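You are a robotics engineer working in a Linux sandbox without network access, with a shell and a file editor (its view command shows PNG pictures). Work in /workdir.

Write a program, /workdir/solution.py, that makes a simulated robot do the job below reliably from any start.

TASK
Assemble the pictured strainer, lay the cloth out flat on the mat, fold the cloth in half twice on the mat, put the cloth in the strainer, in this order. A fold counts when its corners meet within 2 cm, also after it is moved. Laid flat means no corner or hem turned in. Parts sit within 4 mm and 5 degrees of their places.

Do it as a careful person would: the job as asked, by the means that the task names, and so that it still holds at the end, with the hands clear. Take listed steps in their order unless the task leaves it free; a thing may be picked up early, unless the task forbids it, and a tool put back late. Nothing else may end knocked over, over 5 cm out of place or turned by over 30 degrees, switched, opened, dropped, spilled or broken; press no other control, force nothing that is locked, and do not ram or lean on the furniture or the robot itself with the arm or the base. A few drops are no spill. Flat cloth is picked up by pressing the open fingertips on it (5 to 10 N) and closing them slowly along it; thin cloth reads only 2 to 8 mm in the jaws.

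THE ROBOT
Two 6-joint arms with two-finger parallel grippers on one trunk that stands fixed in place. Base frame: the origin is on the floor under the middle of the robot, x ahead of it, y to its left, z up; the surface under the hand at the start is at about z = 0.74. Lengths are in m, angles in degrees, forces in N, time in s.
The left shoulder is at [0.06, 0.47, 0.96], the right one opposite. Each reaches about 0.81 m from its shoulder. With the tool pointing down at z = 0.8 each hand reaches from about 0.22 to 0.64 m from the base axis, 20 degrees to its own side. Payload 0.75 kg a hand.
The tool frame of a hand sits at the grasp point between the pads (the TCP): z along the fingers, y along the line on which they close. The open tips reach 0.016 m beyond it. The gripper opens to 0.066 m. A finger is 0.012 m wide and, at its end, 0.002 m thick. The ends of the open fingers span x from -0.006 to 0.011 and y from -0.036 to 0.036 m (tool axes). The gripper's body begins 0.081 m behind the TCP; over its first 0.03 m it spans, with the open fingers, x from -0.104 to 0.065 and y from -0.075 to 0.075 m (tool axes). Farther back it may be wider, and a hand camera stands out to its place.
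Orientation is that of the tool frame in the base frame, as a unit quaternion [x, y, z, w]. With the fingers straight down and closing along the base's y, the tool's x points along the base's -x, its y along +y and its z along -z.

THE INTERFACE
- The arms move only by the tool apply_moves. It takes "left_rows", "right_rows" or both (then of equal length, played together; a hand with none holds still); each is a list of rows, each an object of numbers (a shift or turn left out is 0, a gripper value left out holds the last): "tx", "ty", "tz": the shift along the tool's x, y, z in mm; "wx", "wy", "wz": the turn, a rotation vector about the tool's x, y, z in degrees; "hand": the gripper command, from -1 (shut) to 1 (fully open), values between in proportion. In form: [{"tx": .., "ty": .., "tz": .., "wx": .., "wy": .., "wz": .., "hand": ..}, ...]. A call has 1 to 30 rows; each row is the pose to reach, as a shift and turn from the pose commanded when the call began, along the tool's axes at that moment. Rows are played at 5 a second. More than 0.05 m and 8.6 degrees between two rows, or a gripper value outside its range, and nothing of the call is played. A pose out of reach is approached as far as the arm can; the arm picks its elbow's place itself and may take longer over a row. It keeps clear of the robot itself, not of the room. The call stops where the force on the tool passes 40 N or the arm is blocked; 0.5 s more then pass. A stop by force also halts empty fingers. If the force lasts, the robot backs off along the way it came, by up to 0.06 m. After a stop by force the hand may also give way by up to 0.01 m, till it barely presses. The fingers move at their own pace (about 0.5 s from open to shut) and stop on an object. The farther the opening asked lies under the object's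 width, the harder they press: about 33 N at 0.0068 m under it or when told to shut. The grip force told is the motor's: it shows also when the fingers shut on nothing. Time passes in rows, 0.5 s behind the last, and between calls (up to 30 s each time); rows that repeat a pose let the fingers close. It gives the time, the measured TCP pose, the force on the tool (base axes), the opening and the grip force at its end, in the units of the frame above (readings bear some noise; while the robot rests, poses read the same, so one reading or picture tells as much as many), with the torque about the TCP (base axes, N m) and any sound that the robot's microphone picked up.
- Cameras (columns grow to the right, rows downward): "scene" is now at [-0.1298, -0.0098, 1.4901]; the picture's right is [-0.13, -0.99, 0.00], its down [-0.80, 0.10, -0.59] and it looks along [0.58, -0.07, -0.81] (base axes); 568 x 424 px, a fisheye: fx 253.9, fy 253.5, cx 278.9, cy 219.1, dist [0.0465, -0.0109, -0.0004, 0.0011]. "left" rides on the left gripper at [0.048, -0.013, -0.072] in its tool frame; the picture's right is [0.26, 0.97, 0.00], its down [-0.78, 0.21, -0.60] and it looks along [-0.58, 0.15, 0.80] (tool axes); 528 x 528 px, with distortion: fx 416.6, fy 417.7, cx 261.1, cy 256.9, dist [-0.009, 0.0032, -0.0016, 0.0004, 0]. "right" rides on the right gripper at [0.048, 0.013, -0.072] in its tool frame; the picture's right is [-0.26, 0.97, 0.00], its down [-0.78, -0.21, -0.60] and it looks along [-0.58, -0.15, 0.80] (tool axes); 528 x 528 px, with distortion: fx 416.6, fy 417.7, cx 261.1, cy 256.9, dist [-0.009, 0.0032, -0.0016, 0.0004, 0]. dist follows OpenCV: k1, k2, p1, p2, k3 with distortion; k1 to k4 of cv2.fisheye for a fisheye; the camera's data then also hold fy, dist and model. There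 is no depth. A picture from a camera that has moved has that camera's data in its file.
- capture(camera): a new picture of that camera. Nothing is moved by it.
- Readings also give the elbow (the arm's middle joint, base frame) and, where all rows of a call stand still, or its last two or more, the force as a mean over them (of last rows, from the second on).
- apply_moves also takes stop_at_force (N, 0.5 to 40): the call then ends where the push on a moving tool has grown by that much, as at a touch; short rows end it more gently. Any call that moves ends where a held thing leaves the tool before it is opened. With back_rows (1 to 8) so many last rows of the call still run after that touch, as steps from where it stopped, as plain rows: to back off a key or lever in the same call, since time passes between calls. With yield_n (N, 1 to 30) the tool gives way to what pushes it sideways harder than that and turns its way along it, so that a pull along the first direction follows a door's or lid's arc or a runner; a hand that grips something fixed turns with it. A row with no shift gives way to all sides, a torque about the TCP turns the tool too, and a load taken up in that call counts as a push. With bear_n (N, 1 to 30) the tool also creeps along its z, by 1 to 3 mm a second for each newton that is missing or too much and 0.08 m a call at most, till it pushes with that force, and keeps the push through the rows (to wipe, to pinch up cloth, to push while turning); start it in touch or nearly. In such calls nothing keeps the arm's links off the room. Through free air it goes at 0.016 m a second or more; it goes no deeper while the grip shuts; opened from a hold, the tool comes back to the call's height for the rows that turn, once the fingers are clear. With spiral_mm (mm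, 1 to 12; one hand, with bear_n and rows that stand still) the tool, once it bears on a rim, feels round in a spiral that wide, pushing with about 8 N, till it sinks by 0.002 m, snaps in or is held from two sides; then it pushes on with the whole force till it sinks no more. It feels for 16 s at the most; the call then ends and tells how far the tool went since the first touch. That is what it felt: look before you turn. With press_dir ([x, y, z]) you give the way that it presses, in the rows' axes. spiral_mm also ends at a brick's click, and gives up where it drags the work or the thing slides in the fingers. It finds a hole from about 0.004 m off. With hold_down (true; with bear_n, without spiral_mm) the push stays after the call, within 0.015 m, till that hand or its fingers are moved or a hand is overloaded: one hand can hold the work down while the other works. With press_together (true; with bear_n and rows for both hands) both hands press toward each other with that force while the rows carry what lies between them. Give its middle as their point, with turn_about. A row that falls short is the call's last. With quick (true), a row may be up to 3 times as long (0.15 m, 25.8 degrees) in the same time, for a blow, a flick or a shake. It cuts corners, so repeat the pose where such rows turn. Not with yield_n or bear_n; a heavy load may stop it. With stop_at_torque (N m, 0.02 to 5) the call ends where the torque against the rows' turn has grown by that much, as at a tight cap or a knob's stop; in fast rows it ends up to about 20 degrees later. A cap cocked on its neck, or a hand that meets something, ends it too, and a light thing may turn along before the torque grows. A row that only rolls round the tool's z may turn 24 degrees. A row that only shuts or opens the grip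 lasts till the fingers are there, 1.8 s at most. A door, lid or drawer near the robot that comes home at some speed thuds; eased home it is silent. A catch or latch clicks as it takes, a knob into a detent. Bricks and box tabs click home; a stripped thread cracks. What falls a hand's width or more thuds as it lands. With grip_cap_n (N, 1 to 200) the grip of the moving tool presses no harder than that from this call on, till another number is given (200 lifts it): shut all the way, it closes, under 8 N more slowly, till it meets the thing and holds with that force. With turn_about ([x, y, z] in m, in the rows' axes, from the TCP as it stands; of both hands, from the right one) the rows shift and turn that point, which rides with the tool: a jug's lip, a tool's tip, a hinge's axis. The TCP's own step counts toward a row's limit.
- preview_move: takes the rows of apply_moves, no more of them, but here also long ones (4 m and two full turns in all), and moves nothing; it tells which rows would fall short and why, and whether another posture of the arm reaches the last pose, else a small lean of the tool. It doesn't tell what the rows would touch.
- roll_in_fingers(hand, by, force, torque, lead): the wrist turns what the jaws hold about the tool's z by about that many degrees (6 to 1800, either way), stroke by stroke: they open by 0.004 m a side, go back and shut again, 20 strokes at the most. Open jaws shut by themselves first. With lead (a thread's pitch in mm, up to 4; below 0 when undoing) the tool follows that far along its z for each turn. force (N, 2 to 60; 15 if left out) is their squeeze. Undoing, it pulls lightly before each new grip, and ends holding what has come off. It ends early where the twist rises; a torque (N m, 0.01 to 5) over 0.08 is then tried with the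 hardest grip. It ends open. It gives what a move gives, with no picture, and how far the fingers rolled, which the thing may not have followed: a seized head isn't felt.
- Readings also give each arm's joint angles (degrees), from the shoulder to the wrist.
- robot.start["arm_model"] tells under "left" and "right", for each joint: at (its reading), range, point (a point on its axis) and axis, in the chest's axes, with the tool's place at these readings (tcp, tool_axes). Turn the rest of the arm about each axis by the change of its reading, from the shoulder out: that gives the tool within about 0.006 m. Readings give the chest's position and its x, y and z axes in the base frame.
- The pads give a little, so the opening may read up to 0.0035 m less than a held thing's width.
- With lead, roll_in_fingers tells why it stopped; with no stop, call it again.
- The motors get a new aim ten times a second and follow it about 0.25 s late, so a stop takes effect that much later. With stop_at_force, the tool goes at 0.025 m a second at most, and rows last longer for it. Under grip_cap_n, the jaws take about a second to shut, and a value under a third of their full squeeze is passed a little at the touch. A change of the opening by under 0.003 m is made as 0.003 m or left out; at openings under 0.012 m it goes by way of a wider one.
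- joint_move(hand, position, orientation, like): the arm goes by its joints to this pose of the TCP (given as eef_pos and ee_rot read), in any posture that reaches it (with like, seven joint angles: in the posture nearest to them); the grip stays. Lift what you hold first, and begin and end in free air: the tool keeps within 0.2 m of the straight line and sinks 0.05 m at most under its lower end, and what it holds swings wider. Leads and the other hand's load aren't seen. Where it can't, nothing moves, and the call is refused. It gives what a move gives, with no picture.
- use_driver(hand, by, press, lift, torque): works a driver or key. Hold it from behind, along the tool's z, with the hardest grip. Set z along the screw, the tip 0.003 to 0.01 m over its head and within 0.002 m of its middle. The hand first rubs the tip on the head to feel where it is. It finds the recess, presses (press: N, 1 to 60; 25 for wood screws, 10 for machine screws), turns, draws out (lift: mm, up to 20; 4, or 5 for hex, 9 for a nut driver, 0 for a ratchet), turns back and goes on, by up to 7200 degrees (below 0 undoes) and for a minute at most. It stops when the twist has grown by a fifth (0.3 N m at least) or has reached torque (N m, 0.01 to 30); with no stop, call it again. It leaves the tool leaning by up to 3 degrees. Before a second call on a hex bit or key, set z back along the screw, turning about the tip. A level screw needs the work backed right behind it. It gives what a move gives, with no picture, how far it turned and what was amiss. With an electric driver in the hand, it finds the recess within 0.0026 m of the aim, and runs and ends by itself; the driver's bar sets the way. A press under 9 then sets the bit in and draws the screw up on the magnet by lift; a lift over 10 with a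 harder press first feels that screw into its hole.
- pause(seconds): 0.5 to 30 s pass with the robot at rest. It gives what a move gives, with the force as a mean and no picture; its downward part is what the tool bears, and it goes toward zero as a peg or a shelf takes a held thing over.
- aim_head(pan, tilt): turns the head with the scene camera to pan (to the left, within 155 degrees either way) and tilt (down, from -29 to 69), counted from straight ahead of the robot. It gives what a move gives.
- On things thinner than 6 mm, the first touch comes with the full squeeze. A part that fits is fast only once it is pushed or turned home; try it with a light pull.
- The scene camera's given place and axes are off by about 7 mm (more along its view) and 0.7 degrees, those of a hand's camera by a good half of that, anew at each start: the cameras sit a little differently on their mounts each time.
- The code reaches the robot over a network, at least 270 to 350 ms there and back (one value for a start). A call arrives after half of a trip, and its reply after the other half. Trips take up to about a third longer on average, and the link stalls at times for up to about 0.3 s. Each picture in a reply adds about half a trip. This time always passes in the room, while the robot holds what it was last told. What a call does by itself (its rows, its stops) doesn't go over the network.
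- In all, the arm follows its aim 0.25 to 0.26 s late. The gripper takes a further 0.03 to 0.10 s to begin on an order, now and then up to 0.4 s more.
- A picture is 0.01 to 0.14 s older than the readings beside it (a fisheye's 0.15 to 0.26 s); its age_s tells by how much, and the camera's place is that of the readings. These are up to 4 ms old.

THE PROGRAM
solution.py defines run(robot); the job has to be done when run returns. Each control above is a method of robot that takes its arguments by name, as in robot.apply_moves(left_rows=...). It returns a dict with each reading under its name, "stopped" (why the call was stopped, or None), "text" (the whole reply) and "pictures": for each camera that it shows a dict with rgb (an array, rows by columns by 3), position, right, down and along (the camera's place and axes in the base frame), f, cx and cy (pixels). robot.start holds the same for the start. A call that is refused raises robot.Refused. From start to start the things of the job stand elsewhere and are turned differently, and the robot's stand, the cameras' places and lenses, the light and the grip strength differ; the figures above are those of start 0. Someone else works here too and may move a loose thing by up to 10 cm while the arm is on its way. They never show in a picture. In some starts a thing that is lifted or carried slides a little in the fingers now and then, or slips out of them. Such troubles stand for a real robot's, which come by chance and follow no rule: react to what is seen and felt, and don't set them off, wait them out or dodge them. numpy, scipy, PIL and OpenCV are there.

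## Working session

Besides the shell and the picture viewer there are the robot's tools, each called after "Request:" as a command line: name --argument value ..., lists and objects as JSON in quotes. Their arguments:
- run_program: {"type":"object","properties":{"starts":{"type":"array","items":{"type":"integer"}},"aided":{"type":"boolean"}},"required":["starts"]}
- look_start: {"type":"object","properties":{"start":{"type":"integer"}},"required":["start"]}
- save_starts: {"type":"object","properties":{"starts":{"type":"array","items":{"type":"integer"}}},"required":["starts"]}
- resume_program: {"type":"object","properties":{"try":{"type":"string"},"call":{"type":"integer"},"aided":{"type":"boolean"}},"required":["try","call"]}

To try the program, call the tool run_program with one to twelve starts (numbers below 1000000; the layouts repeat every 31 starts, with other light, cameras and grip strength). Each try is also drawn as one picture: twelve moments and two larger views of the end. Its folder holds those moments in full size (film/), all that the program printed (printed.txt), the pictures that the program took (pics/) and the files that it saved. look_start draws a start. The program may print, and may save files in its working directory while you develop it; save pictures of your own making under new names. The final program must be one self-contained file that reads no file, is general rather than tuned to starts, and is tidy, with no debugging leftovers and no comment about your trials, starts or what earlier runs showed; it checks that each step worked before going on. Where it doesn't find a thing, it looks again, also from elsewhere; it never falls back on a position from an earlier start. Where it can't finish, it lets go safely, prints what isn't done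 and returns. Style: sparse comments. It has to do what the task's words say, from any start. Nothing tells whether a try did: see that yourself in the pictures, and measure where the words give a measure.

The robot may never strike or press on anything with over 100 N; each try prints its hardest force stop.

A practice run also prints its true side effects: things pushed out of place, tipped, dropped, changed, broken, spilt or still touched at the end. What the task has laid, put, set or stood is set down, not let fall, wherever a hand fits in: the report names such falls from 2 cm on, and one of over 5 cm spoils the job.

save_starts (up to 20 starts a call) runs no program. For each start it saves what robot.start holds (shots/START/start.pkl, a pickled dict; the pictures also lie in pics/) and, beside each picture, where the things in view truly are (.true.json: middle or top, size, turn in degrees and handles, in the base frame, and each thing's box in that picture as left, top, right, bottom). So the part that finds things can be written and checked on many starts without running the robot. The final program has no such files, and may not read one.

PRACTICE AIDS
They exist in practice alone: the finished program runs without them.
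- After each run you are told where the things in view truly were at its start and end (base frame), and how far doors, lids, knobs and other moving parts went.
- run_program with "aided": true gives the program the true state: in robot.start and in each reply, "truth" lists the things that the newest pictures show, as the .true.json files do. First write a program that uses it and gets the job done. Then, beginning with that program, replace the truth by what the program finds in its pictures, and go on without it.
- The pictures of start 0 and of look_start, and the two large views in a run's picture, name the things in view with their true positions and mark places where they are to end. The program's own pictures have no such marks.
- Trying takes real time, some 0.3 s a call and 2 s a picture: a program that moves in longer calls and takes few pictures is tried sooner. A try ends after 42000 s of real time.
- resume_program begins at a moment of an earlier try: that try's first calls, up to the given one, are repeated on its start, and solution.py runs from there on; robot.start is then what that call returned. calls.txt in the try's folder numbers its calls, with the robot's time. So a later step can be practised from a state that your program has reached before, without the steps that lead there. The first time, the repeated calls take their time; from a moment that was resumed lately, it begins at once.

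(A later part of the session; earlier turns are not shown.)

Request:
run_program --starts '[1,3,12]' --aided true

```text
start 1: the program ran to its end; ended at 332 s after 188 calls; force stops 0; side effects: none; picture: runs/039_start1/film.png
truly, at the start (base frame, m): bearer rail middle [0.558, -0.252, 0.757], turned -96.0 degrees; bearer rail middle [0.716, -0.315, 0.757], turned -87.0 degrees; bearer rail middle [0.633, -0.25, 0.757], turned -81.0 degrees; strainer middle [0.381, 0.395, 0.758], turned -84.0 degrees; cloth middle [0.584, 0.402, 0.755], its own corners [[0.677, 0.468, 0.742], [0.644, 0.372, 0.741], [0.53, 0.336, 0.741], [0.572, 0.469, 0.774]], 31% lying open; mat top [0.453, 0.1, 0.744], turned 90.0 degrees; strain sieve top [0.381, 0.395, 0.751], turned -84.0 degrees
truly, at the end (base frame, m): bearer rail middle [0.324, -0.224, 0.791], turned -90.0 degrees; bearer rail middle [0.473, -0.224, 0.791], turned -90.0 degrees; bearer rail middle [0.398, -0.224, 0.791], turned -90.0 degrees; strainer middle [0.381, 0.395, 0.758], turned -84.0 degrees; cloth middle [0.584, 0.402, 0.755], its own corners [[0.677, 0.468, 0.742], [0.644, 0.372, 0.741], [0.53, 0.336, 0.741], [0.572, 0.469, 0.774]], 31% lying open; mat top [0.453, 0.1, 0.744], turned 90.0 degrees; strain sieve top [0.381, 0.395, 0.751], turned -84.0 degrees; stoneware dish middle [0.398, -0.225, 0.765], turned -90.0 degrees

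start 3: the program ran to its end; ended at 376 s after 208 calls; force stops 0; side effects: none; picture: runs/039_start3/film.png
truly, at the start (base frame, m): bearer rail middle [0.552, -0.363, 0.757], turned -89.0 degrees; bearer rail middle [0.601, -0.381, 0.757], turned -90.0 degrees; bearer rail middle [0.692, -0.368, 0.757], turned -91.0 degrees; strainer middle [0.378, 0.307, 0.758], turned 7.0 degrees; cloth middle [0.599, 0.244, 0.757], its own corners [[0.668, 0.329, 0.741], [0.64, 0.242, 0.741], [0.576, 0.154, 0.741], [0.602, 0.232, 0.781]], 29% lying open; mat top [0.453, -0.05, 0.744], turned 90.0 degrees; strain sieve top [0.378, 0.307, 0.751], turned 7.0 degrees
truly, at the end (base frame, m): bearer rail middle [0.323, -0.374, 0.791], turned -90.0 degrees; bearer rail middle [0.399, -0.374, 0.791], turned -90.0 degrees; bearer rail middle [0.474, -0.376, 0.791], turned -90.0 degrees; strainer middle [0.378, 0.307, 0.758], turned 7.0 degrees; cloth middle [0.599, 0.244, 0.757], its own corners [[0.668, 0.329, 0.741], [0.64, 0.242, 0.741], [0.576, 0.154, 0.741], [0.602, 0.232, 0.781]], 29% lying open; mat top [0.453, -0.05, 0.744], turned 90.0 degrees; strain sieve top [0.378, 0.307, 0.751], turned 7.0 degrees; stoneware dish middle [0.398, -0.375, 0.765], turned -90.0 degrees

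start 12: the program ran to its end; ended at 359 s after 213 calls; force stops 0; side effects: none; picture: runs/039_start12/film.png
truly, at the start (base frame, m): bearer rail middle [0.56, -0.265, 0.757], turned -93.0 degrees; bearer rail middle [0.609, -0.264, 0.757], turned -89.0 degrees; bearer rail middle [0.651, -0.279, 0.757], turned -91.0 degrees; strainer middle [0.383, 0.339, 0.758], turned -87.0 degrees; cloth middle [0.575, 0.386, 0.759], its own corners [[0.629, 0.476, 0.741], [0.616, 0.379, 0.741], [0.563, 0.301, 0.741], [0.611, 0.422, 0.762]], 26% lying open; mat top [0.453, 0.05, 0.744], turned 90.0 degrees; strain sieve top [0.383, 0.339, 0.751], turned -87.0 degrees; stoneware dish middle [0.398, -0.275, 0.765], turned -90.0 degrees
truly, at the end (base frame, m): bearer rail middle [0.322, -0.277, 0.791], turned -90.0 degrees; bearer rail middle [0.398, -0.274, 0.791], turned -90.0 degrees; bearer rail middle [0.472, -0.275, 0.791], turned -90.0 degrees; strainer middle [0.383, 0.339, 0.758], turned -87.0 degrees; cloth middle [0.575, 0.386, 0.759], its own corners [[0.629, 0.476, 0.741], [0.616, 0.379, 0.741], [0.563, 0.301, 0.741], [0.611, 0.422, 0.762]], 26% lying open; mat top [0.453, 0.05, 0.744], turned 90.0 degrees; strain sieve top [0.383, 0.339, 0.751], turned -87.0 degrees; stoneware dish middle [0.398, -0.275, 0.765], turned -90.0 degrees
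```

```bash
cd /workdir && ls && wc -l src/*.py && cat src/78_fold.py
```

```text
an1.py
an10.py
an11.py
an12.py
an13.py
an14.py
an15.py
an16.py
an17.py
an18.py
an19.py
an2.py
an20.py
an21.py
an22.py
an23.py
an24.py
an25.py
an26.py
an27.py
an28.py
an29.py
an3.py
an30.py
an31.py
an32.py
an4.py
an40.py
an41.py
an42.py
an43.py
an44.py
an45.py
an46.py
an47.py
an48.py
an49.py
an5.py
an50.py
an51.py
an52.py
an53.py
an54.py
an55.py
an56.py
an57.py
an6.py
an7.py
an8.py
an9.py
ba.py
build.py
calls.py
cv1.py
draw
dry.py
dry10.py
dry2.py
dry3.py
dry4.py
dry5.py
dry6.py
dry7.py
dry8.py
dry9.py
ds.py
ds2.py
ed.py
exp
fit1.py
fit2.py
geo.py
held
kin.py
lint.py
mkset.py
mont.py
pics
pp.py
pv.py
replay.py
rr.sh
runs
set
shots
show_truth.py
snap.py
solution.py
sp.py
src
src_v008
src_v009
src_v018
src_v019
src_v020
src_v022
src_v023
src_v024
src_v025
src_v026
src_v033
src_v034
src_v036
src_v037
start0
state
sumr.py
sv.py
t1.py
t10.py
t11.py
t2.py
t3.py
t4.py
t5.py
t6.py
t7.py
t8.py
t9.py
t_rails.py
v
x_base.py
zc.py
   212 src/10_core.py
   143 src/15_shapes.py
   378 src/20_arm.py
   138 src/30_calibration.py
   161 src/40_parts.py
   452 src/50_assembly.py
   179 src/60_cloth_vision.py
   354 src/70_cloth.py
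   285 src/75_spread.py
   316 src/78_fold.py
   253 src/85_dbg.py
    39 src/90_main.py
  2910 total


# ---------------------------------------------------------------- folding and stowing the cloth

HALF_SIDE, PLEAT = 0.138, 0.015
# Layers are clamped between the fingers, BITE deep, where they overhang the mat's near edge and leave a gap above the table.
BITE = 0.022
OVERHANG = 0.033
TWO_LAYERS, FOUR_LAYERS = 0.002, 0.003
# The lower fingertip's way: how far in from the cloth's rim, how high above the table, and the share of the full opening.
WAY_UNDER = [(-0.04, 0.13, 1), (-0.036, 0.008, 1), (-0.02, 0.003, 1), (-0.008, 0.0016, 1), (0.007, 0.0016, 1), (0.012, 0.006, 1),
             (0.018, 0.011, 1), (BITE + 0.006, 0.01, 1), (BITE, 0.01, 1)]
WAY_SHUT = [(BITE, 0.01 + 0.003 * s, 1 - s) for s in (0.25, 0.5, 0.7, 0.85, 1)]
# Lean, pitch and skew of a hand that reaches in from its side.
ATTITUDES = np.array(list(itertools.product(range(10, 61, 5), range(-20, 41, 5), range(-30, 41, 5))), float)
STRIP_HEADING, CORNER_HEADING = 6, -147


def landing(end, way, length, drag):
    """A way for the fingertips that lays hanging cloth down so that it trails behind them."""
    s = np.linspace(0, 1, 8)[:, None]
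    path = end - way * (length + drag) * (1 - s) + UP * (length - 0.004) * (1 - 0.25 * s - 0.75 * s ** 2.5)
    return [path[0] + UP * 0.03, *path]


def sideways(arm, point, roll, lean, pitch, skew):
    """The pose of a hand that reaches in from its side, with the fingers above each other, rolled over away from the robot."""
    R = spin(-arm.side * skew) @ tool_down(0, lean, -90 * arm.side) @ turn(-UP * arm.side * np.radians(roll)) @ turn([0, np.radians(pitch), 0])
    return pose(point - R[:, 2] * TIP, R)


def is_folded(sight, times, ease):
    """Whether the footprint is that of the cloth folded once or twice with its edges together, give or take ease."""
    if not sight.found:
        return False
    _, sides, stray = sight.rectangle()
    dbg('folded?', times, sight.area, np.round(sides * 1000), stray)  # DBG
    short, long = np.sort(sides).reshape(2, 2)
    if times == 1:
        return np.abs(short - 0.1375).max() < 0.0095 + ease and np.abs(long - 0.276).max() < 0.014 + ease and stray < 0.0155 + ease
    return np.abs(sides - 0.1405).max() < 0.0125 + ease and stray < 0.0135 + ease


class Laundry(Spreading):
    def __init__(self, rig, mat, sieve):
        super().__init__(rig, mat, sieve)
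        # The strip lies as far from the strainer as the right hand reaches.
        y = self.middle[1]
        self.strip_y = y + max(-0.03 - 0.22 * y, -0.055) + (spin(STRIP_HEADING) @ [SIDE / 2, SIDE / 4, 0])[1]
        # Where the free corners of the folded cloth were left.
        self.loose = None
        self.last_seen = None

    def see(self, place, radius):
        self.last_seen = self.find(place, radius)
        dbg_layers('seen', self)  # DBG
        return self.last_seen

    def find_strainer(self):
        rig, known = self.rig, self.sieve
        for lean in (-18, 0):
            views = rig.look_at(rig.right, known[:3, 3] + UP * 0.036, 0, lean, 0.38, -0.2)
            seen = find_sieve(views, known[:3, 3], known[2, 3]) if views else None
            if seen is not None:
                dbg('strainer', mm(difference(seen, known)))  # DBG
                self.note_strainer(pose(seen[:3, 3], spin(wrap(heading(seen[:, 0]) - heading(known[:, 0]), 90)) @ known[:3, :3]))
                return True
        return False

    def edge_x(self, y):
        return apply(self.mat, [-MAT_HALF, y - self.middle[1], 0])[0]

    # ------------------------------------------------------------ clamping

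    def clamp_route(self, arm, near, far):
        """Poses that slide the lower finger under the rim from near to far and bring the other down on it; also the hand's skew."""
        rim = near + (far - near) * (self.edge_x(near[1]) - 0.008 - near[0]) / (far - near)[0]
        for lean, skew in itertools.product((55, 50, 45, 40), range(0, 26, 5)):
            across = spin(-arm.side * skew) @ [0, -arm.side * np.cos(np.radians(lean)), np.sin(np.radians(lean))]
            poses = [sideways(arm, at(rim, TABLE + z) - self.mat[:3, 1] * arm.side * inward + across * (share * FULL_OPEN / 2 + 0.002), 0, lean, 0, skew)
                     for inward, z, share in WAY_UNDER + WAY_SHUT]
            if all(arm.reach(T, margin=2) is not None and self.crowding(T) < 0.9 for T in poses):
                dbg('clamp', arm.name, lean, skew, tips(poses[-1]))  # DBG
                return poses, skew
        raise Failed('the hands do not reach the mat\'s edge')

    def squeeze(self, routes, marks):
        paths = self.rig.lines(routes, 0.05)
        shares = np.interp(np.linspace(0, len(marks) - 1, len(next(iter(paths.values())))), range(len(marks)), [mark[2] for mark in marks])
        return self.rig.play(paths, dict.fromkeys(paths, shares * FULL_OPEN))

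    def clamp(self, routes, least):
        """Clamp the cloth's rims. If a hand reads less than all layers, the hands let go and back out again."""
        rig, arms, under = self.rig, list(routes), len(WAY_UNDER)
        if len(arms) == 1:
            rig.park(rig.other(*arms))
        rig.go(stage(routes, 0))
        for lift in (0, 0.001, 0.002):
            rig.follow(part(routes, 1, 2), 0.02)
            rig.settle(arms, 0.0015, 0.7, 2)
            if self.creep({arm: [shifted(T, UP * lift) for T in route[2:under]] for arm, route in routes.items()}):
                dbg_layers('under', self); DBG['pics_on'] and rig.look(arms[0])  # DBG
                self.squeeze(part(routes, under), WAY_SHUT)
                dbg_layers('clamped', self); DBG['pics_on'] and rig.look(arms[0])  # DBG
                if not rig.stopped and min(arm.width for arm in arms) > least:
                    rig.holding = arms
                    return True
                self.squeeze({arm: route[-2:under - 2:-1] for arm, route in routes.items()}, WAY_SHUT[-2::-1] + WAY_UNDER[-1:])
                break
        rig.follow({arm: route[2::-1] for arm, route in routes.items()}, 0.012)
        dbg_layers('backed out', self)  # DBG
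        return False

    def unclamp(self, routes):
        """Open a little on the way to the first poses, draw the fingers out to the second, and rise through the rest."""
        rig = self.rig
        dbg_layers('laid', self); DBG['pics_on'] and rig.look(list(routes)[0])  # DBG
        rig.holding = []
        paths = rig.lines(part(routes, 0, 1), 0.003)
        rig.play(paths, {arm: np.linspace(0, 0.016, len(path) + 1)[1:] for arm, path in paths.items()})
        dbg_layers('opened', self)  # DBG
        rig.follow(part(routes, 1, 2), 0.008)
        dbg_layers('left', self)  # DBG
        rig.follow(part(routes, 2), 0.018)
        dbg_layers('released', self)  # DBG

    # ------------------------------------------------------------ first fold

    def fold_once(self, sight, strip):
        """Lift the cloth by a pleat in each hand, so that both halves hang, and lay it down with the fold toward the robot."""
        rig, quad = self.rig, sight.rectangle()[0]
        ends = [near + unit(far - near) * min(norm(far - near) / 2, HALF_SIDE) for near, far in (quad[[0, 3]], quad[[1, 2]])]
        along, middle = unit(ends[0] - ends[1]), np.mean(ends, 0)
        pinches = {arm: Pinch(end - along * arm.side * 0.025, heading(along) + 90, 0.04) for arm, end in zip(rig.arms, ends)}
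        path = landing(strip - AWAY * (SIDE / 4 - PLEAT) + UP * 0.009, -AWAY, HALF_SIDE - PLEAT, 0.025)
        path = [middle + UP * 0.04, *np.linspace(at(middle, path[0][2]), path[0], 4), *path[1:]]
        swings = np.clip((np.arange(len(path)) - 1) / 3, 0, 1) * wrap(90 - heading(along))
        routes = {arm: [p + spin(s) @ (pinch.spot - middle) for p, s in zip(path, swings)] for arm, pinch in pinches.items()}
        turns = dict.fromkeys(pinches, swings)
        poses = self.choose(pinches, routes, turns)[1]
        if not poses:
            raise Failed('the hands do not reach across the cloth')
        dbg_mark(self, quad)  # DBG
        if not (self.pinch(pinches, poses) and self.carry(part(routes, 0, 2), step=0.018) and self.carry(part(routes, 2, 5), part(turns, 2, 5), 0.018)):
            return False
        rig.rest(0.8)
        dbg_layers('lifted', self)  # DBG
        return self.lay(part(routes, 5), -AWAY, SWEEP)

    # ------------------------------------------------------------ second fold

    def strip_errors(self, quad):
        """How far the strip must be shifted and turned to lie along x, with the fold to the left and its near end over the mat's edge."""
        middle = quad.mean(0)
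        lengthwise = max(quad[0] + quad[3] - quad[1] - quad[2], quad[2] + quad[3] - quad[0] - quad[1], key=norm) / 2
        swing = (STRIP_HEADING - heading(lengthwise) + 135) % 180 - 135
        return at([self.edge_x(self.strip_y) - OVERHANG + norm(lengthwise) / 2, self.strip_y] - middle[:2], 0), swing

    def turn_strip(self, sight):
        quad = sight.quad()
        middle, (shift, swing) = quad.mean(0), self.strip_errors(quad)
        along = toward(STRIP_HEADING - swing)
        offset = along * 0.075 + spin(90) @ along * 0.025
        inside = AWAY * 0.035 * min(1, abs(swing) / 45)
        count = int(abs(swing) / 15) + 2
        middles = np.r_[np.linspace(middle, middle + shift + inside, count), [middle + shift + inside / 2, middle + shift]]
        dbg('turn strip', mm(shift), swing)  # DBG
        return self.draw({self.rig.left: middle + offset, self.rig.right: middle - offset}, middles, np.r_[np.linspace(0, swing, count), swing, swing])

    def rolling_route(self, arm, points, rolls, leans, skews, joints):
        """Poses through the points, as near to the wanted attitudes as the arm and the strainer allow."""
        poses, attitude = [], np.array([leans[0], 0, skews[0]])
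        for point, roll, lean, skew in zip(points, rolls, leans, skews):
            costs = np.abs(ATTITUDES - [lean, 0, skew]).sum(1) + ((ATTITUDES - attitude) ** 2).sum(1) / 25
            for attitude in ATTITUDES[np.argsort(costs)[:700]]:
                T = sideways(arm, point, roll, *attitude)
                q = arm.reach(T, margin=2) if self.crowding(T) < 0.7 else None
                if q is not None and q[4] > 0.3 and np.abs(q - joints).max() < 1.3:
                    break
            else:
                dbg('no side pose', arm.name, point, roll)  # DBG
                return None
            dbg('side', arm.name, point, int(roll), attitude, np.degrees(q).round()) if os.environ.get('LEGS') else None  # DBG
            poses, joints = poses + [T], q
        return poses

    def turnover(self, arm, start, skew, near, far):
        """Poses that take the clamped corner at near over onto the one at far, and then the hand away."""
        first, along = tips(start), unit(far - near)
        last = at(first + along * ((far + near - 2 * first) @ along + 0.002), MAT_TOP + 0.016)
        s = np.array([0.08, 0.18, 0.3, 0.42, 0.54, 0.66, 0.78, 0.9, 1])
        arc = first + (last - first) * s[:, None] + np.sin(np.pi * s)[:, None] * UP * 0.095
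        away = last + [(0, arm.side * y, z) for y, z in ((-0.003, 0.005), (BITE + 0.004, 0.006), (BITE + 0.01, 0.03), (BITE + 0.01, 0.07), (BITE + 0.01, 0.11))]
        for roll in (180, 165, 150):
            rolls = roll * np.r_[s + 0.08 * np.sin(2 * np.pi * s), 1, 1, 0.9, 0.8, 0.7]
            leans, skews = [60] * 7 + [55, 50, 50, 50, 45, 40, 35], np.r_[skew + (5 - skew) * s, [5] * 5]
            route = self.rolling_route(arm, np.r_[arc, away], rolls, leans, skews, arm.reach(start, margin=0))
            if route:
                dbg('turnover', arm.name, roll)  # DBG
                return route
        raise Failed('the hands do not reach across the cloth')

    def fold_again(self, sight, least):
        """Clamp the strip's near corners and lay them on its far ones."""
        rig, quad = self.rig, sight.quad()
        clamps, routes = {}, {}
        for arm, rim in zip(rig.arms, (quad[[0, 3]], quad[[1, 2]])):
            clamps[arm], skew = self.clamp_route(arm, *rim)
            routes[arm] = self.turnover(arm, clamps[arm][-1], skew, *rim)
        if not (self.clamp(clamps, least) and rig.follow(part(routes, 0, -5), 0.014)):
            return False
        rig.settle(rig.arms, 0.002, 1, 2)
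        self.unclamp(part(routes, -5))
        return True

    def pat(self, sight):
        """Press the stack of free corners down."""
        quad = sight.quad()
        outward = unit(quad[2] - quad.mean(0))
        stroke = Pinch(quad[2] - outward * 0.02, heading(outward), 0, slack=90, press=5)
        return self.smooth({min(self.rig.arms, key=lambda arm: norm(arm.shoulder - quad[2])): stroke}, 0.013)

    def fold_twice(self, sight, ease):
        """Returns the sight of the folded cloth, or None if it has to be laid flat again."""
        strip = self.place - AWAY * 0.03
        done = self.attempt(self.fold_once, sight, strip)
        sight = self.see(strip, 0.17 if done else 0.19)
        self.loose = sight.quad()[3] if done else None
        tolerance = 1
        for _ in range(7):
            if not is_folded(sight, 1, ease):
                break
            shift, swing = self.strip_errors(sight.quad())
            dbg('strip errors', mm(shift), swing)  # DBG
            if max(abs(shift[0]) / 0.006, abs(shift[1]) / 0.012, abs(swing) / 4) < tolerance:
                done, tolerance = self.attempt(self.fold_again, sight, TWO_LAYERS - ease / 20), 0.5
                sight = self.see(sight.middle + AWAY * 0.068, 0.12) if done else self.see(sight.middle, 0.17)
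            else:
                self.attempt(self.turn_strip, sight)
                sight, tolerance = self.see(sight.middle + shift, 0.17), max(tolerance, 0.75) + 0.25
            self.loose, ease = sight.quad()[2], max(ease, 0.003)
        if sight.area > 0.36:
            return None
        self.attempt(self.pat, sight)
        return self.see(sight.middle, 0.12)

    # ------------------------------------------------------------ stowing

    def sliding_route(self, arm, spot, place, swing, yaw):
        """Cost and poses that draw the open fingertips from the spot to the place, turning them by swing."""
        poses, cost, lean, joints = [], 0, 0, None
        for share in np.linspace(0, 1, 3 + int(abs(swing) / 25)):
            for lean in sorted(range(-28, 29, 4), key=lambda a: abs(a) + 0.5 * abs(a - lean)):
                T = standing(at(spot + (place - spot) * share ** 2, MAT_TOP + 0.004), tool_down(yaw + swing * share, lean), 0)
                q = arm.reach(T, margin=3)
                if q is not None and (joints is None or np.abs(q - joints).max() < 1) and self.crowding(T) < 0.5:
                    break
            else:
                return np.inf, arm, None
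            poses, cost, joints = poses + [T], cost + abs(lean), q
        return cost, arm, poses

    def slide(self, spot, place, swing):
        options = (self.sliding_route(arm, spot, place, swing, yaw) for arm in self.rig.arms for yaw in range(0, 360, 20))
        for cost, arm, poses in sorted(options, key=lambda option: option[0]):
            if poses and self.way_up({arm: poses[0]}) and self.way_up({arm: poses[-1]}):
                dbg('slide', arm.name, cost, spot, place, swing)  # DBG
                return self.drag({arm: poses}, FULL_OPEN)
        raise Failed('the hands do not reach across the cloth')

    def lift_into_sieve(self, sight, least):
        """Clamp the stack of free corners, and lay the cloth that hangs from it into the sieve."""
        rig, arm, way = self.rig, self.rig.right, toward(-135 + wrap(heading(self.sieve[:, 0]), 90))
        clamp = self.clamp_route(arm, *sight.quad()[1:3])[0]
        first = tips(clamp[-1])
        path = landing(self.sieve[:3, 3] + way * 0.068 + UP * (MESH_HEIGHT + 0.016), way, 0.165, 0.015)
        points = [first + [0.005, 0.005, 0.03], first + [0.03, 0.03, 0.12], at(first + [0.06, 0.04, 0], path[0][2]), path[0] + UP * 0.02, *path[1:]]
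        points += [path[-1] + (0, y, z) for y, z in ((0.002, 0.004), (-BITE - 0.002, 0.016), (-BITE - 0.008, 0.04), (-BITE - 0.008, 0.11))]
        routes = self.plan({arm: clamp[-1]}, {arm: points}, None, np.cross(toward(90), UP) * 35)[1]
        if not routes:
            raise Failed('the hand does not reach into the strainer')
        dbg('leans', [int(norm(upright(T)[0])) for T in routes[arm]])  # DBG
        if not (self.clamp({arm: clamp}, least) and rig.follow(part(routes, 0, 4), 0.018)):
            return False
        rig.rest(0.8)
        dbg_layers('hung', self); DBG['pics_on'] and rig.look()  # DBG
        if not (self.has_cloth() and rig.follow(part(routes, 4, -4), 0.016) and self.has_cloth()):
            return False
        self.unclamp(part(routes, -4))
        return True

    def stow(self, sight, ease):
        """Turn the folded cloth's free corners out over the mat's edge and lift it by them into the sieve. True if it was let go there."""
        for _ in range(7):
            quad = sight.quad()
            middle, self.loose = quad.mean(0), min(quad, key=lambda p: norm(p - self.loose))
            if not is_folded(sight, 2, ease):
                return False
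            swing = (CORNER_HEADING - heading(self.loose - middle) + 160) % 360 - 160
            y, ease = self.middle[1] + 0.035, max(ease, 0.003)
            corner = spin(swing) @ (self.loose - middle)
            place = at([self.edge_x(y) - OVERHANG - 0.005 - corner[0], y], MAT_TOP)
            dbg('packet errors', mm(place - middle), swing)  # DBG
            if abs(swing) < 7 and abs(self.loose[0] - (place + corner)[0]) < 0.007 and abs(place[1] - middle[1]) < 0.02:
                if self.attempt(self.lift_into_sieve, sight, FOUR_LAYERS - ease / 20):
                    return True
                place = middle
            elif self.attempt(self.slide, middle, place, swing):
                self.loose = place + corner
            sight = self.see(place, 0.12)
        return False

    def lies_in_sieve(self):
        sight = self.see(self.sieve[:3, 3], 0.12)
        dbg('in sieve', square_distance(self.sieve, sight.outline).max(), sight.area, is_folded(sight, 2, 0))  # DBG
        return square_distance(self.sieve, sight.outline).max() < 0.108 and 0.19 < sight.area < 0.34
```

```bash
cd /workdir && cat src/90_main.py src/85_dbg.py && cat build.py sumr.py
```

```text
# ---------------------------------------------------------------- the job

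STEPS = ['assemble the strainer', 'lay the cloth flat', 'fold the cloth twice', 'put the cloth in the strainer']


def do_laundry(work, done):
    """A cloth that does not come out neatly is laid flat again; each time the limits are eased a little."""
    work.last_seen = work.find()
    for ease in (0, 0.001, 0.003, 0.006, 0.02):
        del done[1:]
        sight = work.spread(work.last_seen, work.loose)
        dbg_cloth('FLAT', work)  # DBG
        done.append(STEPS[1])
        work.attempt(work.find_strainer)
        sight = work.fold_twice(sight, ease)
        if sight and is_folded(sight, 2, ease):
            done.append(STEPS[2])
            work.attempt(work.find_strainer)
            if work.stow(sight, ease) and work.lies_in_sieve():
                return done.append(STEPS[3])
        dbg('AGAIN', ease); DBG.update(limit=DBG['again'])  # DBG
    raise Failed('the cloth did not come out neatly')


def run(robot):
    rig, done = Rig(robot), []
    try:
        mat = calibrate(rig)
        sieve = assemble(rig, mat)
        done.append(STEPS[0])
        dbg_keep(rig, mat, sieve)  # DBG
        do_laundry(Laundry(rig, mat, sieve), done)
    except (Failed, robot.Refused) as trouble:
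        dbg('FAILED', traceback.format_exc())  # DBG
        print(f'Stopped because {trouble}. Not done: {", ".join(STEPS[len(done):])}.')
    with contextlib.suppress(Failed, robot.Refused):
        rig.park()

# ---- debugging (development builds only)
import pickle, time, os, traceback, gc, ctypes
LIBC = ctypes.CDLL(None); LIBC.mallopt(-3, 131072); LIBC.mallopt(-1, 131072); LIBC.mallopt(-8, 1)
DBG = dict(pics_on=True, zed=None, hems=0, limit=1300, again=0, calls=[], notes=[], t=0.0, truth={}, n=0, pics=0, file=None, draw=os.environ.get('DRAW'))
np.set_printoptions(suppress=True, precision=4, linewidth=200)


def dbg(*a):
    if DBG['file'] is None:
        DBG['file'] = open(os.environ.get('DBGLOG', 'dbg.txt'), 'w')
    print(f"[{DBG['n']} {DBG['t']:.0f}s p{DBG['pics']}]", *[np.round(x, 4) if isinstance(x, (float, np.ndarray)) else x for x in a], file=DBG['file'], flush=True)


def note(tag, **k):
    DBG['notes'].append((tag, DBG['n'], k))


def dbg_view(view):
    view.index = DBG['pics']
    note('view', index=view.index, T=view.T, arm=view.arm.name if view.arm else None, cloth=DBG['truth'].get('cloth'))


def dbg_play(rig, paths, forces, last):
    if rig.stopped:
        dbg('STOPPED', rig.stopped)
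    for arm in paths:
        if last:
            note('play', arm=arm.name, goal=arm.goal, q=arm.q, aim=arm.aim, way=arm.way, bias=arm.bias, n=len(paths[arm]), force=(forces or {}).get(arm), T=arm.tool(), G=arm.tool(arm.goal), width=arm.width)


def dbg_fit(pairs, T, seen, agree):
    if DBG['draw']:
        ims = {}
        for (shape, view), e in zip(pairs, seen):
            k = 3 if view.fisheye else 1.5
            if view not in ims:
                ims[view] = cv2.resize(np.ascontiguousarray(view.raw[..., ::-1]), None, fx=k, fy=k, interpolation=cv2.INTER_CUBIC)
            for pts, col in ((shape.outline(view, T)[1], (255, 0, 0)), (e[1], (0, 0, 255))):
                for u in pts:
                    cv2.circle(ims[view], tuple(int(x) for x in np.clip(((u + .5) * k - .5) * 8, -9999, 99999)), 9, col, -1, cv2.LINE_AA, 3)
        DBG['fits'] = DBG.get('fits', 0) + 1
        for view, im in ims.items():
            cv2.putText(im, f'{agree:.2f}', (5, 40), 0, 0.8, (0, 255, 255), 2)
            cv2.imwrite(f"{DBG['draw']}/fit_{DBG['fits']:03d}_{view.index:03d}.png", im)


def mm(d):
    return np.round(np.asarray(d) * ([1000] * 3 + [57.3] * 3)[:np.shape(d)[-1]], 1)


def dbg_image(name, im):
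    if DBG['draw']:
        cv2.imwrite(f"{DBG['draw']}/{name}_{DBG['pics']:03d}.png", im)


def truth(name):
    return DBG['truth'].get(name)


class Recorder:
    def __init__(s, robot):
        s.robot, s.start, s.Refused = robot, robot.start, robot.Refused
        s.keep(robot.start)

    def keep(s, r):
        DBG['t'] = r.get('time_s', DBG['t'])
        names = {t['name'] for t in r.get('truth') or []}
        for n in names:
            DBG['truth'][n] = [t for t in r['truth'] if t['name'] == n]

    def __getattr__(s, name):
        def call(**k):
            try:
                r = getattr(s.robot, name)(**k)
            except s.Refused as e:
                DBG['calls'].append((name, k, str(e))); dbg('REFUSED', name, e)
                raise
            if name == 'capture':
                gc.collect(); LIBC.malloc_trim(0)
            DBG['n'] += 1; DBG["pics"] += len(r.get("pictures", {})); s.keep(r)
            DBG['calls'].append((name, k, {a: (b if a != 'pictures' else {c: {x: y for x, y in p.items() if x != 'rgb'} for c, p in b.items()}) for a, b in r.items()}))
            if 'sound' in r['text'] or 'heard' in r['text']:
                dbg('SOUND', [l for l in r['text'].split('\n') if 'sound' in l or 'heard' in l])
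            return r
        return call


def recorded(fn):
    def run(robot):
        t0 = time.process_time()
        try:
            fn(Recorder(robot))
        except Overtime:
            dbg('OVERTIME')
        except BaseException:
            dbg(traceback.format_exc())
            raise
        finally:
            dbg('cpu', time.process_time() - t0)
            if not os.environ.get('DBGLOG'):
                pickle.dump((robot.start, DBG['calls'], DBG['notes']), open('log.pkl', 'wb'))
    return run



def last_force(arm):
    return [c for c in DBG['calls'] if not isinstance(c[2], str)][-1][2].get(arm.name + '_ft_force')


def dbg_sight(s):
    note('sight', views=[v.index for v in s.views], centre=s.plan.points[s.plan.shape[0] // 2, s.plan.shape[1] // 2], cloth=DBG['truth'].get('cloth'))
    if DBG['draw']:
        ims = []
        for v in s.views:
            rgb, seen = s.plan.map(v, v.rgb)
            im = np.ascontiguousarray(np.uint8(np.clip(rgb * seen[..., None], 0, 255))[..., ::-1])
            c = np.round(s.plan.cell(s.outline)).astype(int)
            im[c[:, 0], c[:, 1]] = (255, 0, 0)
            ims.append(im[::-1, ::-1])
        cv2.imwrite(f"{DBG['draw']}/sight_{DBG['pics']:03d}.png", np.hstack(ims))


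SIGS = {0: (.275, .09, 1.066), 1: (.363, .208, 1.044), 2: (.418, .251, .985), 3: (.281, .069, 1.068), 4: (.328, .13, .984), 5: (.343, .087, 1.006), 6: (.333, .12, 1.039), 7: (.328, .132, 1.026), 8: (.275, .091, 1.062), 9: (.324, .144, 1.061), 10: (.336, .111, 1.033), 11: (.355, .221, 1.027), 12: (.374, .239, .985), 13: (.322, .146, 1.0), 14: (.321, .15, 1.04), 15: (.261, .126, 1.073)}


def which(robot):
    return min(SIGS, key=lambda s: norm(np.array(SIGS[s]) - robot.start['left_eef_pos']))


def true_corners(mat):
    c = np.array(truth('cloth')[0]['own_corners'])
    return apply(mat, c - truth('mat')[0]['top'])


def show(tag, mat):
    c = true_corners(mat)
    dbg(tag, 'open', truth('cloth')[0]['lies_open'], 'top', truth('cloth')[0]['top_z'], np.round((c - [0, mat[1, 3], MAT_TOP]) * 1000).astype(int).tolist(),
        'sides', np.round(norm(c - np.roll(c, -1, 0)) * 1000).astype(int))
    return c


def restore(robot):
    import zlib, base64
    states = pickle.loads(zlib.decompress(base64.b64decode(STATES)))
    st = states[min(states, key=lambda k: abs(k - robot.start['time_s']))] if robot.start['time_s'] else states[-1 - which(robot)]
    rig = Rig.__new__(Rig)
    rig.robot, rig.stopped, rig.holding = robot, None, []
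    rig.left, rig.right = rig.arms = Arm.__new__(Arm), Arm.__new__(Arm)
    rig.scene_error, rig.scene_balance = st['scene']
    for arm, name in zip(rig.arms, ('left', 'right')):
        arm.lens = (np.array([417., 417.]), np.array([261., 257.]))
        arm.__dict__.update(st['arms'][name])
    rig.rest(0.5)
    for arm in rig.arms:
        arm.goal, arm.lost = arm.q, True
    DBG['truth'] = {**st['truth'], **DBG['truth']}
    dbg('restored', st['start'])
    note('cal', mat=st['mat'], cams={a.name: (a.balance, a.fingers) for a in rig.arms} | {'scene': (rig.scene_balance, None)}, true_mat=np.array(truth('mat')[0]['top']))
    return rig, st['mat'], st['sieve']



def dbg_cloth(tag, work, pairs=None):
    if not truth('cloth'):
        return
    c = true_corners(work.mat)
    DBG['corners'] = c
    if pairs is None:
        return show(tag, work.mat)
    dbg(tag, 'open', truth('cloth')[0]['lies_open'], 'gaps', [(mm(c[a] - c[b]).round().astype(int).tolist(), int(round((c[a, 2] - MAT_TOP) * 1000))) for a, b in pairs],
        'most', int(1000 * norm(c[:, None] - c[None]).max()), mm(c - [0, work.mat[1, 3], MAT_TOP]).round().astype(int).tolist())


def dbg_ids(work, p, count=1):
    return np.argsort(norm(true_corners(work.mat)[:, :2] - p[:2]))[:count].tolist() if truth('cloth') else [0] * count


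def dbg_off(work, p):
    return int(1000 * norm(true_corners(work.mat)[:, :2] - p[:2]).min()) if truth('cloth') else -1


def dbg_widths(work):
    return [round(arm.width * 1000, 1) for arm in work.rig.arms]


class Overtime(Exception):
    pass


def dbg_time():
    if DBG['t'] > DBG['limit'] or os.path.exists('/workdir/STOP'):
        raise Overtime


def dbg_pairs(work, crease, closing):
    """Each corner on one side of the crease with the corner nearest to its mirror image."""
    if not truth('cloth'):
        return []
    c, n = true_corners(work.mat), toward(closing)
    side = (c - crease) @ n
    order = np.argsort(side)
    mirror = c - 2 * side[:, None] * n
    a, b = order[:2]; p, q = order[2:]
    return [(a, p), (b, q)] if norm(mirror[a] - c[p]) + norm(mirror[b] - c[q]) < norm(mirror[a] - c[q]) + norm(mirror[b] - c[p]) else [(a, q), (b, p)]


def dbg_flat(work):
    c = true_corners(work.mat)
    return truth('cloth')[0]['lies_open'] >= 0.94 and norm(c - np.roll(c, -1, 0)).min() > 0.244 and np.ptp(norm(c - np.roll(c, -1, 0))) < 0.025


def dbg_mark(work, quad):
    if truth('cloth'):
        nl, nr, fr, fl = [dbg_ids(work, p)[0] for p in quad]
        DBG['zed'] = (nr, fr), (nl, fl)
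        dbg_cloth('marked', work)


def dbg_layers(tag, work):
    """Held pair, free pair (top minus bottom), held minus free, heights from the bottom layer up."""
    if not truth('cloth') or not DBG['zed']:
        return dbg('Z', tag, dbg_widths(work))
    c = true_corners(work.mat)
    (hb, ht), (fb, ft) = DBG['zed']
    i = lambda v: np.round(np.asarray(v) * 1000).astype(int).tolist()
    held, free = (c[hb] + c[ht]) / 2, (c[fb] + c[ft]) / 2
    dbg('Z', tag, 'held', i(c[ht] - c[hb]), 'free', i(c[ft] - c[fb]), 'h-f', i(held - free), 'h', i(held[:2] - [work.middle[0] - MAT_HALF, work.middle[1]]),
        'z', i(c[[fb, ft, ht, hb], 2] - MAT_TOP), 'most', int(1000 * norm(c[:, None] - c[None]).max()), dbg_widths(work))


def dbg_trouble(step):
    def run(*a):
        try:
            return step(*a)
        except Overtime:
            raise
        except Exception as e:
            dbg('TROUBLE', repr(e), [f.name for f in traceback.extract_tb(e.__traceback__)][1:])
            raise
    return run


def dbg_lower_tip(arm):
    return round(1000 * (apply(arm.tool(), [[0, y * (arm.width / 2 + 0.002), TIP] for y in (1, -1)])[:, 2].min() - TABLE), 1)


def dbg_keep(rig, mat, sieve):
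    dbg('ASSEMBLED')
    if not os.environ.get('DBGLOG'):
        pickle.dump((DBG['t'], dict(start=which(rig.robot), scene=(rig.scene_error, rig.scene_balance), arms={a.name: dict(a.__dict__) for a in rig.arms},
                                    mat=mat, sieve=sieve, truth=DBG['truth'])), open('state.pkl', 'wb'))
    note('cal', mat=mat, cams={a.name: (a.balance, a.fingers) for a in rig.arms} | {'scene': (rig.scene_balance, None)}, true_mat=truth('mat') and np.array(truth('mat')[0]['top']))
"""build.py MAIN [final | RUN:CALL...]: concatenates src/ with the given main into solution.py; starts embed stored calibrations"""
import sys,glob,re,pickle,zlib,base64
main=sys.argv[1]; final=sys.argv[2:]==['final']
parts=[f for f in sorted(glob.glob('/workdir/src/[0-8]*.py')) if not(final and 'dbg' in f)]+main.split('+')
s=''.join(open(f).read() for f in parts)
if final: s=''.join(l for l in s.splitlines(True) if not l.rstrip().endswith('# DBG')); s=re.sub(r'\n{4,}','\n\n\n',s).rstrip()+'\n'
else:
    states={}
    for spec in sys.argv[2:]:
        if spec=='fresh':
            for g in glob.glob('/workdir/state/*.pkl'):
                st=pickle.load(open(g,'rb'))[1]; states[-1-st['start']]=dict(st,truth={'mat':st['truth']['mat']})
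            continue
        run,call=spec.split(':'); t=[float(l.split()[1]) for l in open(f'/workdir/runs/{run}/calls.txt') if l.split()[0]==call][0]
        states[t]=pickle.load(open(f"/workdir/state/{re.search(r'start([0-9]+)',run)[1]}.pkl",'rb'))[1]
    s+='\n\nrun = recorded(run)\nSTATES = '+repr(base64.b64encode(zlib.compress(pickle.dumps(states))).decode())+'\n'
open('/workdir/solution.py','w').write(s); compile(s,'solution.py','exec')
"""sumr.py RUN [starts]: one line per cloth step"""
import sys,glob,re
import numpy as np
def detail(x):
    if float(x.split()[2])<0.75: return ''
    c=np.array(eval(re.search(r'(\[\[.*?\]\])',x)[1]),float); c=c[np.argsort((np.degrees(np.arctan2(*(c-c.mean(0))[:,1::-1].T))-90)%360)]
    n=np.linalg.norm; return ' [z %s s %s]'%(' '.join('%d'%z for z in c[:,2]),' '.join('%d'%s for s in n(c-np.roll(c,-1,0),axis=1)))
run=sys.argv[1]
ds=[f'runs/{run}_start{s}' for s in sys.argv[2:]] or sorted(glob.glob(f'runs/{run}_start*'),key=lambda d:int(d.split('start')[1]))
for d in ds:
    L=open(d+'/dbg.txt').read().split('\n'); line=''; on=False
    print('==',d)
    for l in L:
        m=re.match(r'\[(\d+) (\d+)s p(\d+)\] (.*)',l)
        if not m: continue
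        n,t,p,x=m.groups(); w=x.split()
        if not w: continue
        if w[0] in('ASSEMBLED','restored'): on=True
        if not on: continue
        if w[0]=='STEP':
            if w[1]=='find_strainer': continue
            print(line); line=f"{n}/{t}s/p{p} {w[1]}"
        elif w[0] in('STATE','BRUSHED','SQUARED'): line+=f" => p{p} {w[2]}"+detail(x)
        elif w[0]=='FLAT': line+=' FLAT'
        elif w[0]=='area': line+=' a'+w[1][:4]
        elif w[0]=='DONE': line+='' if w[2]=='True' else ' '+w[2].upper()
        elif w[0]=='CORNER': line+=f" C{w[1][0]} off{w[-3]}"
        elif w[0]=='hem': hem=' (%s %s %s %s)'%(w[1][:4],w[-1],w[-2][0],re.search(r'\[(\d+, \d+)\]',x)[1]); line+=hem*(w[1]!='inf')
        elif w[0]=='pinched': line+=' P'+'/'.join(str(round(float(v)*1000,1)) for v in re.findall(r"', ([\d.e-]+),",x))
        elif w[0]=='kite': line+=f" kite{w[2]}"
        elif w[0]=='tip': line+=' '+re.search(r'off (\d+) ([\d.]{3,4})',x)[0][4:].replace(' ','@')
        elif w[0]=='stretched': line+=f' str{w[1][:5]}'
        elif w[0]=='STOPPED': line+=' STOP:'+('arm' if 'other arm' in x else 'slip' if 'left the tool' in x else x[8:40])
        elif w[0] in('TROUBLE','NO'): line+=' !'+x[8:50]
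        elif w[0]=='diagonal': line+=f' D{w[1]} {float(w[2])*1000:.0f}>{float(w[3])*1000:.0f}'
        elif w[0]=='brush': line+=f' c{w[1]}'
        elif w[0]=='faults': line+=' f'+re.sub(r'[. ]+',' ',x[7:]).replace(' ]',']').replace('[ ','[')
        elif w[0]=='Z' and w[1]=='seen' and 'most' in x:
            g=lambda k:re.search(k+r' (\[.*?\])',x)[1].replace(' ','')
            line+=f" => p{p} held{g('held')} free{g('free')} z{g(' z')} most "+re.search(r'most (\d+)',x)[1]
        elif w[0]=='Z' and w[1]=='clamped': line+=' clamp'+re.findall(r'\[[^\[]*\]',x)[-1].replace(' ','')
        elif w[0]=='folded?': line+=' F'+w[1]+re.sub(r'[. ]+',' ',re.search(r'\[.*\]',x)[0]).replace(' ]',']')+'%.0f'%(1000*float(w[-1]))
        elif w[0] in('AGAIN','OVERTIME','FAILED'): line+=' '+w[0]
        elif w[0]=='in': line+=' '+x
    print(line)
```

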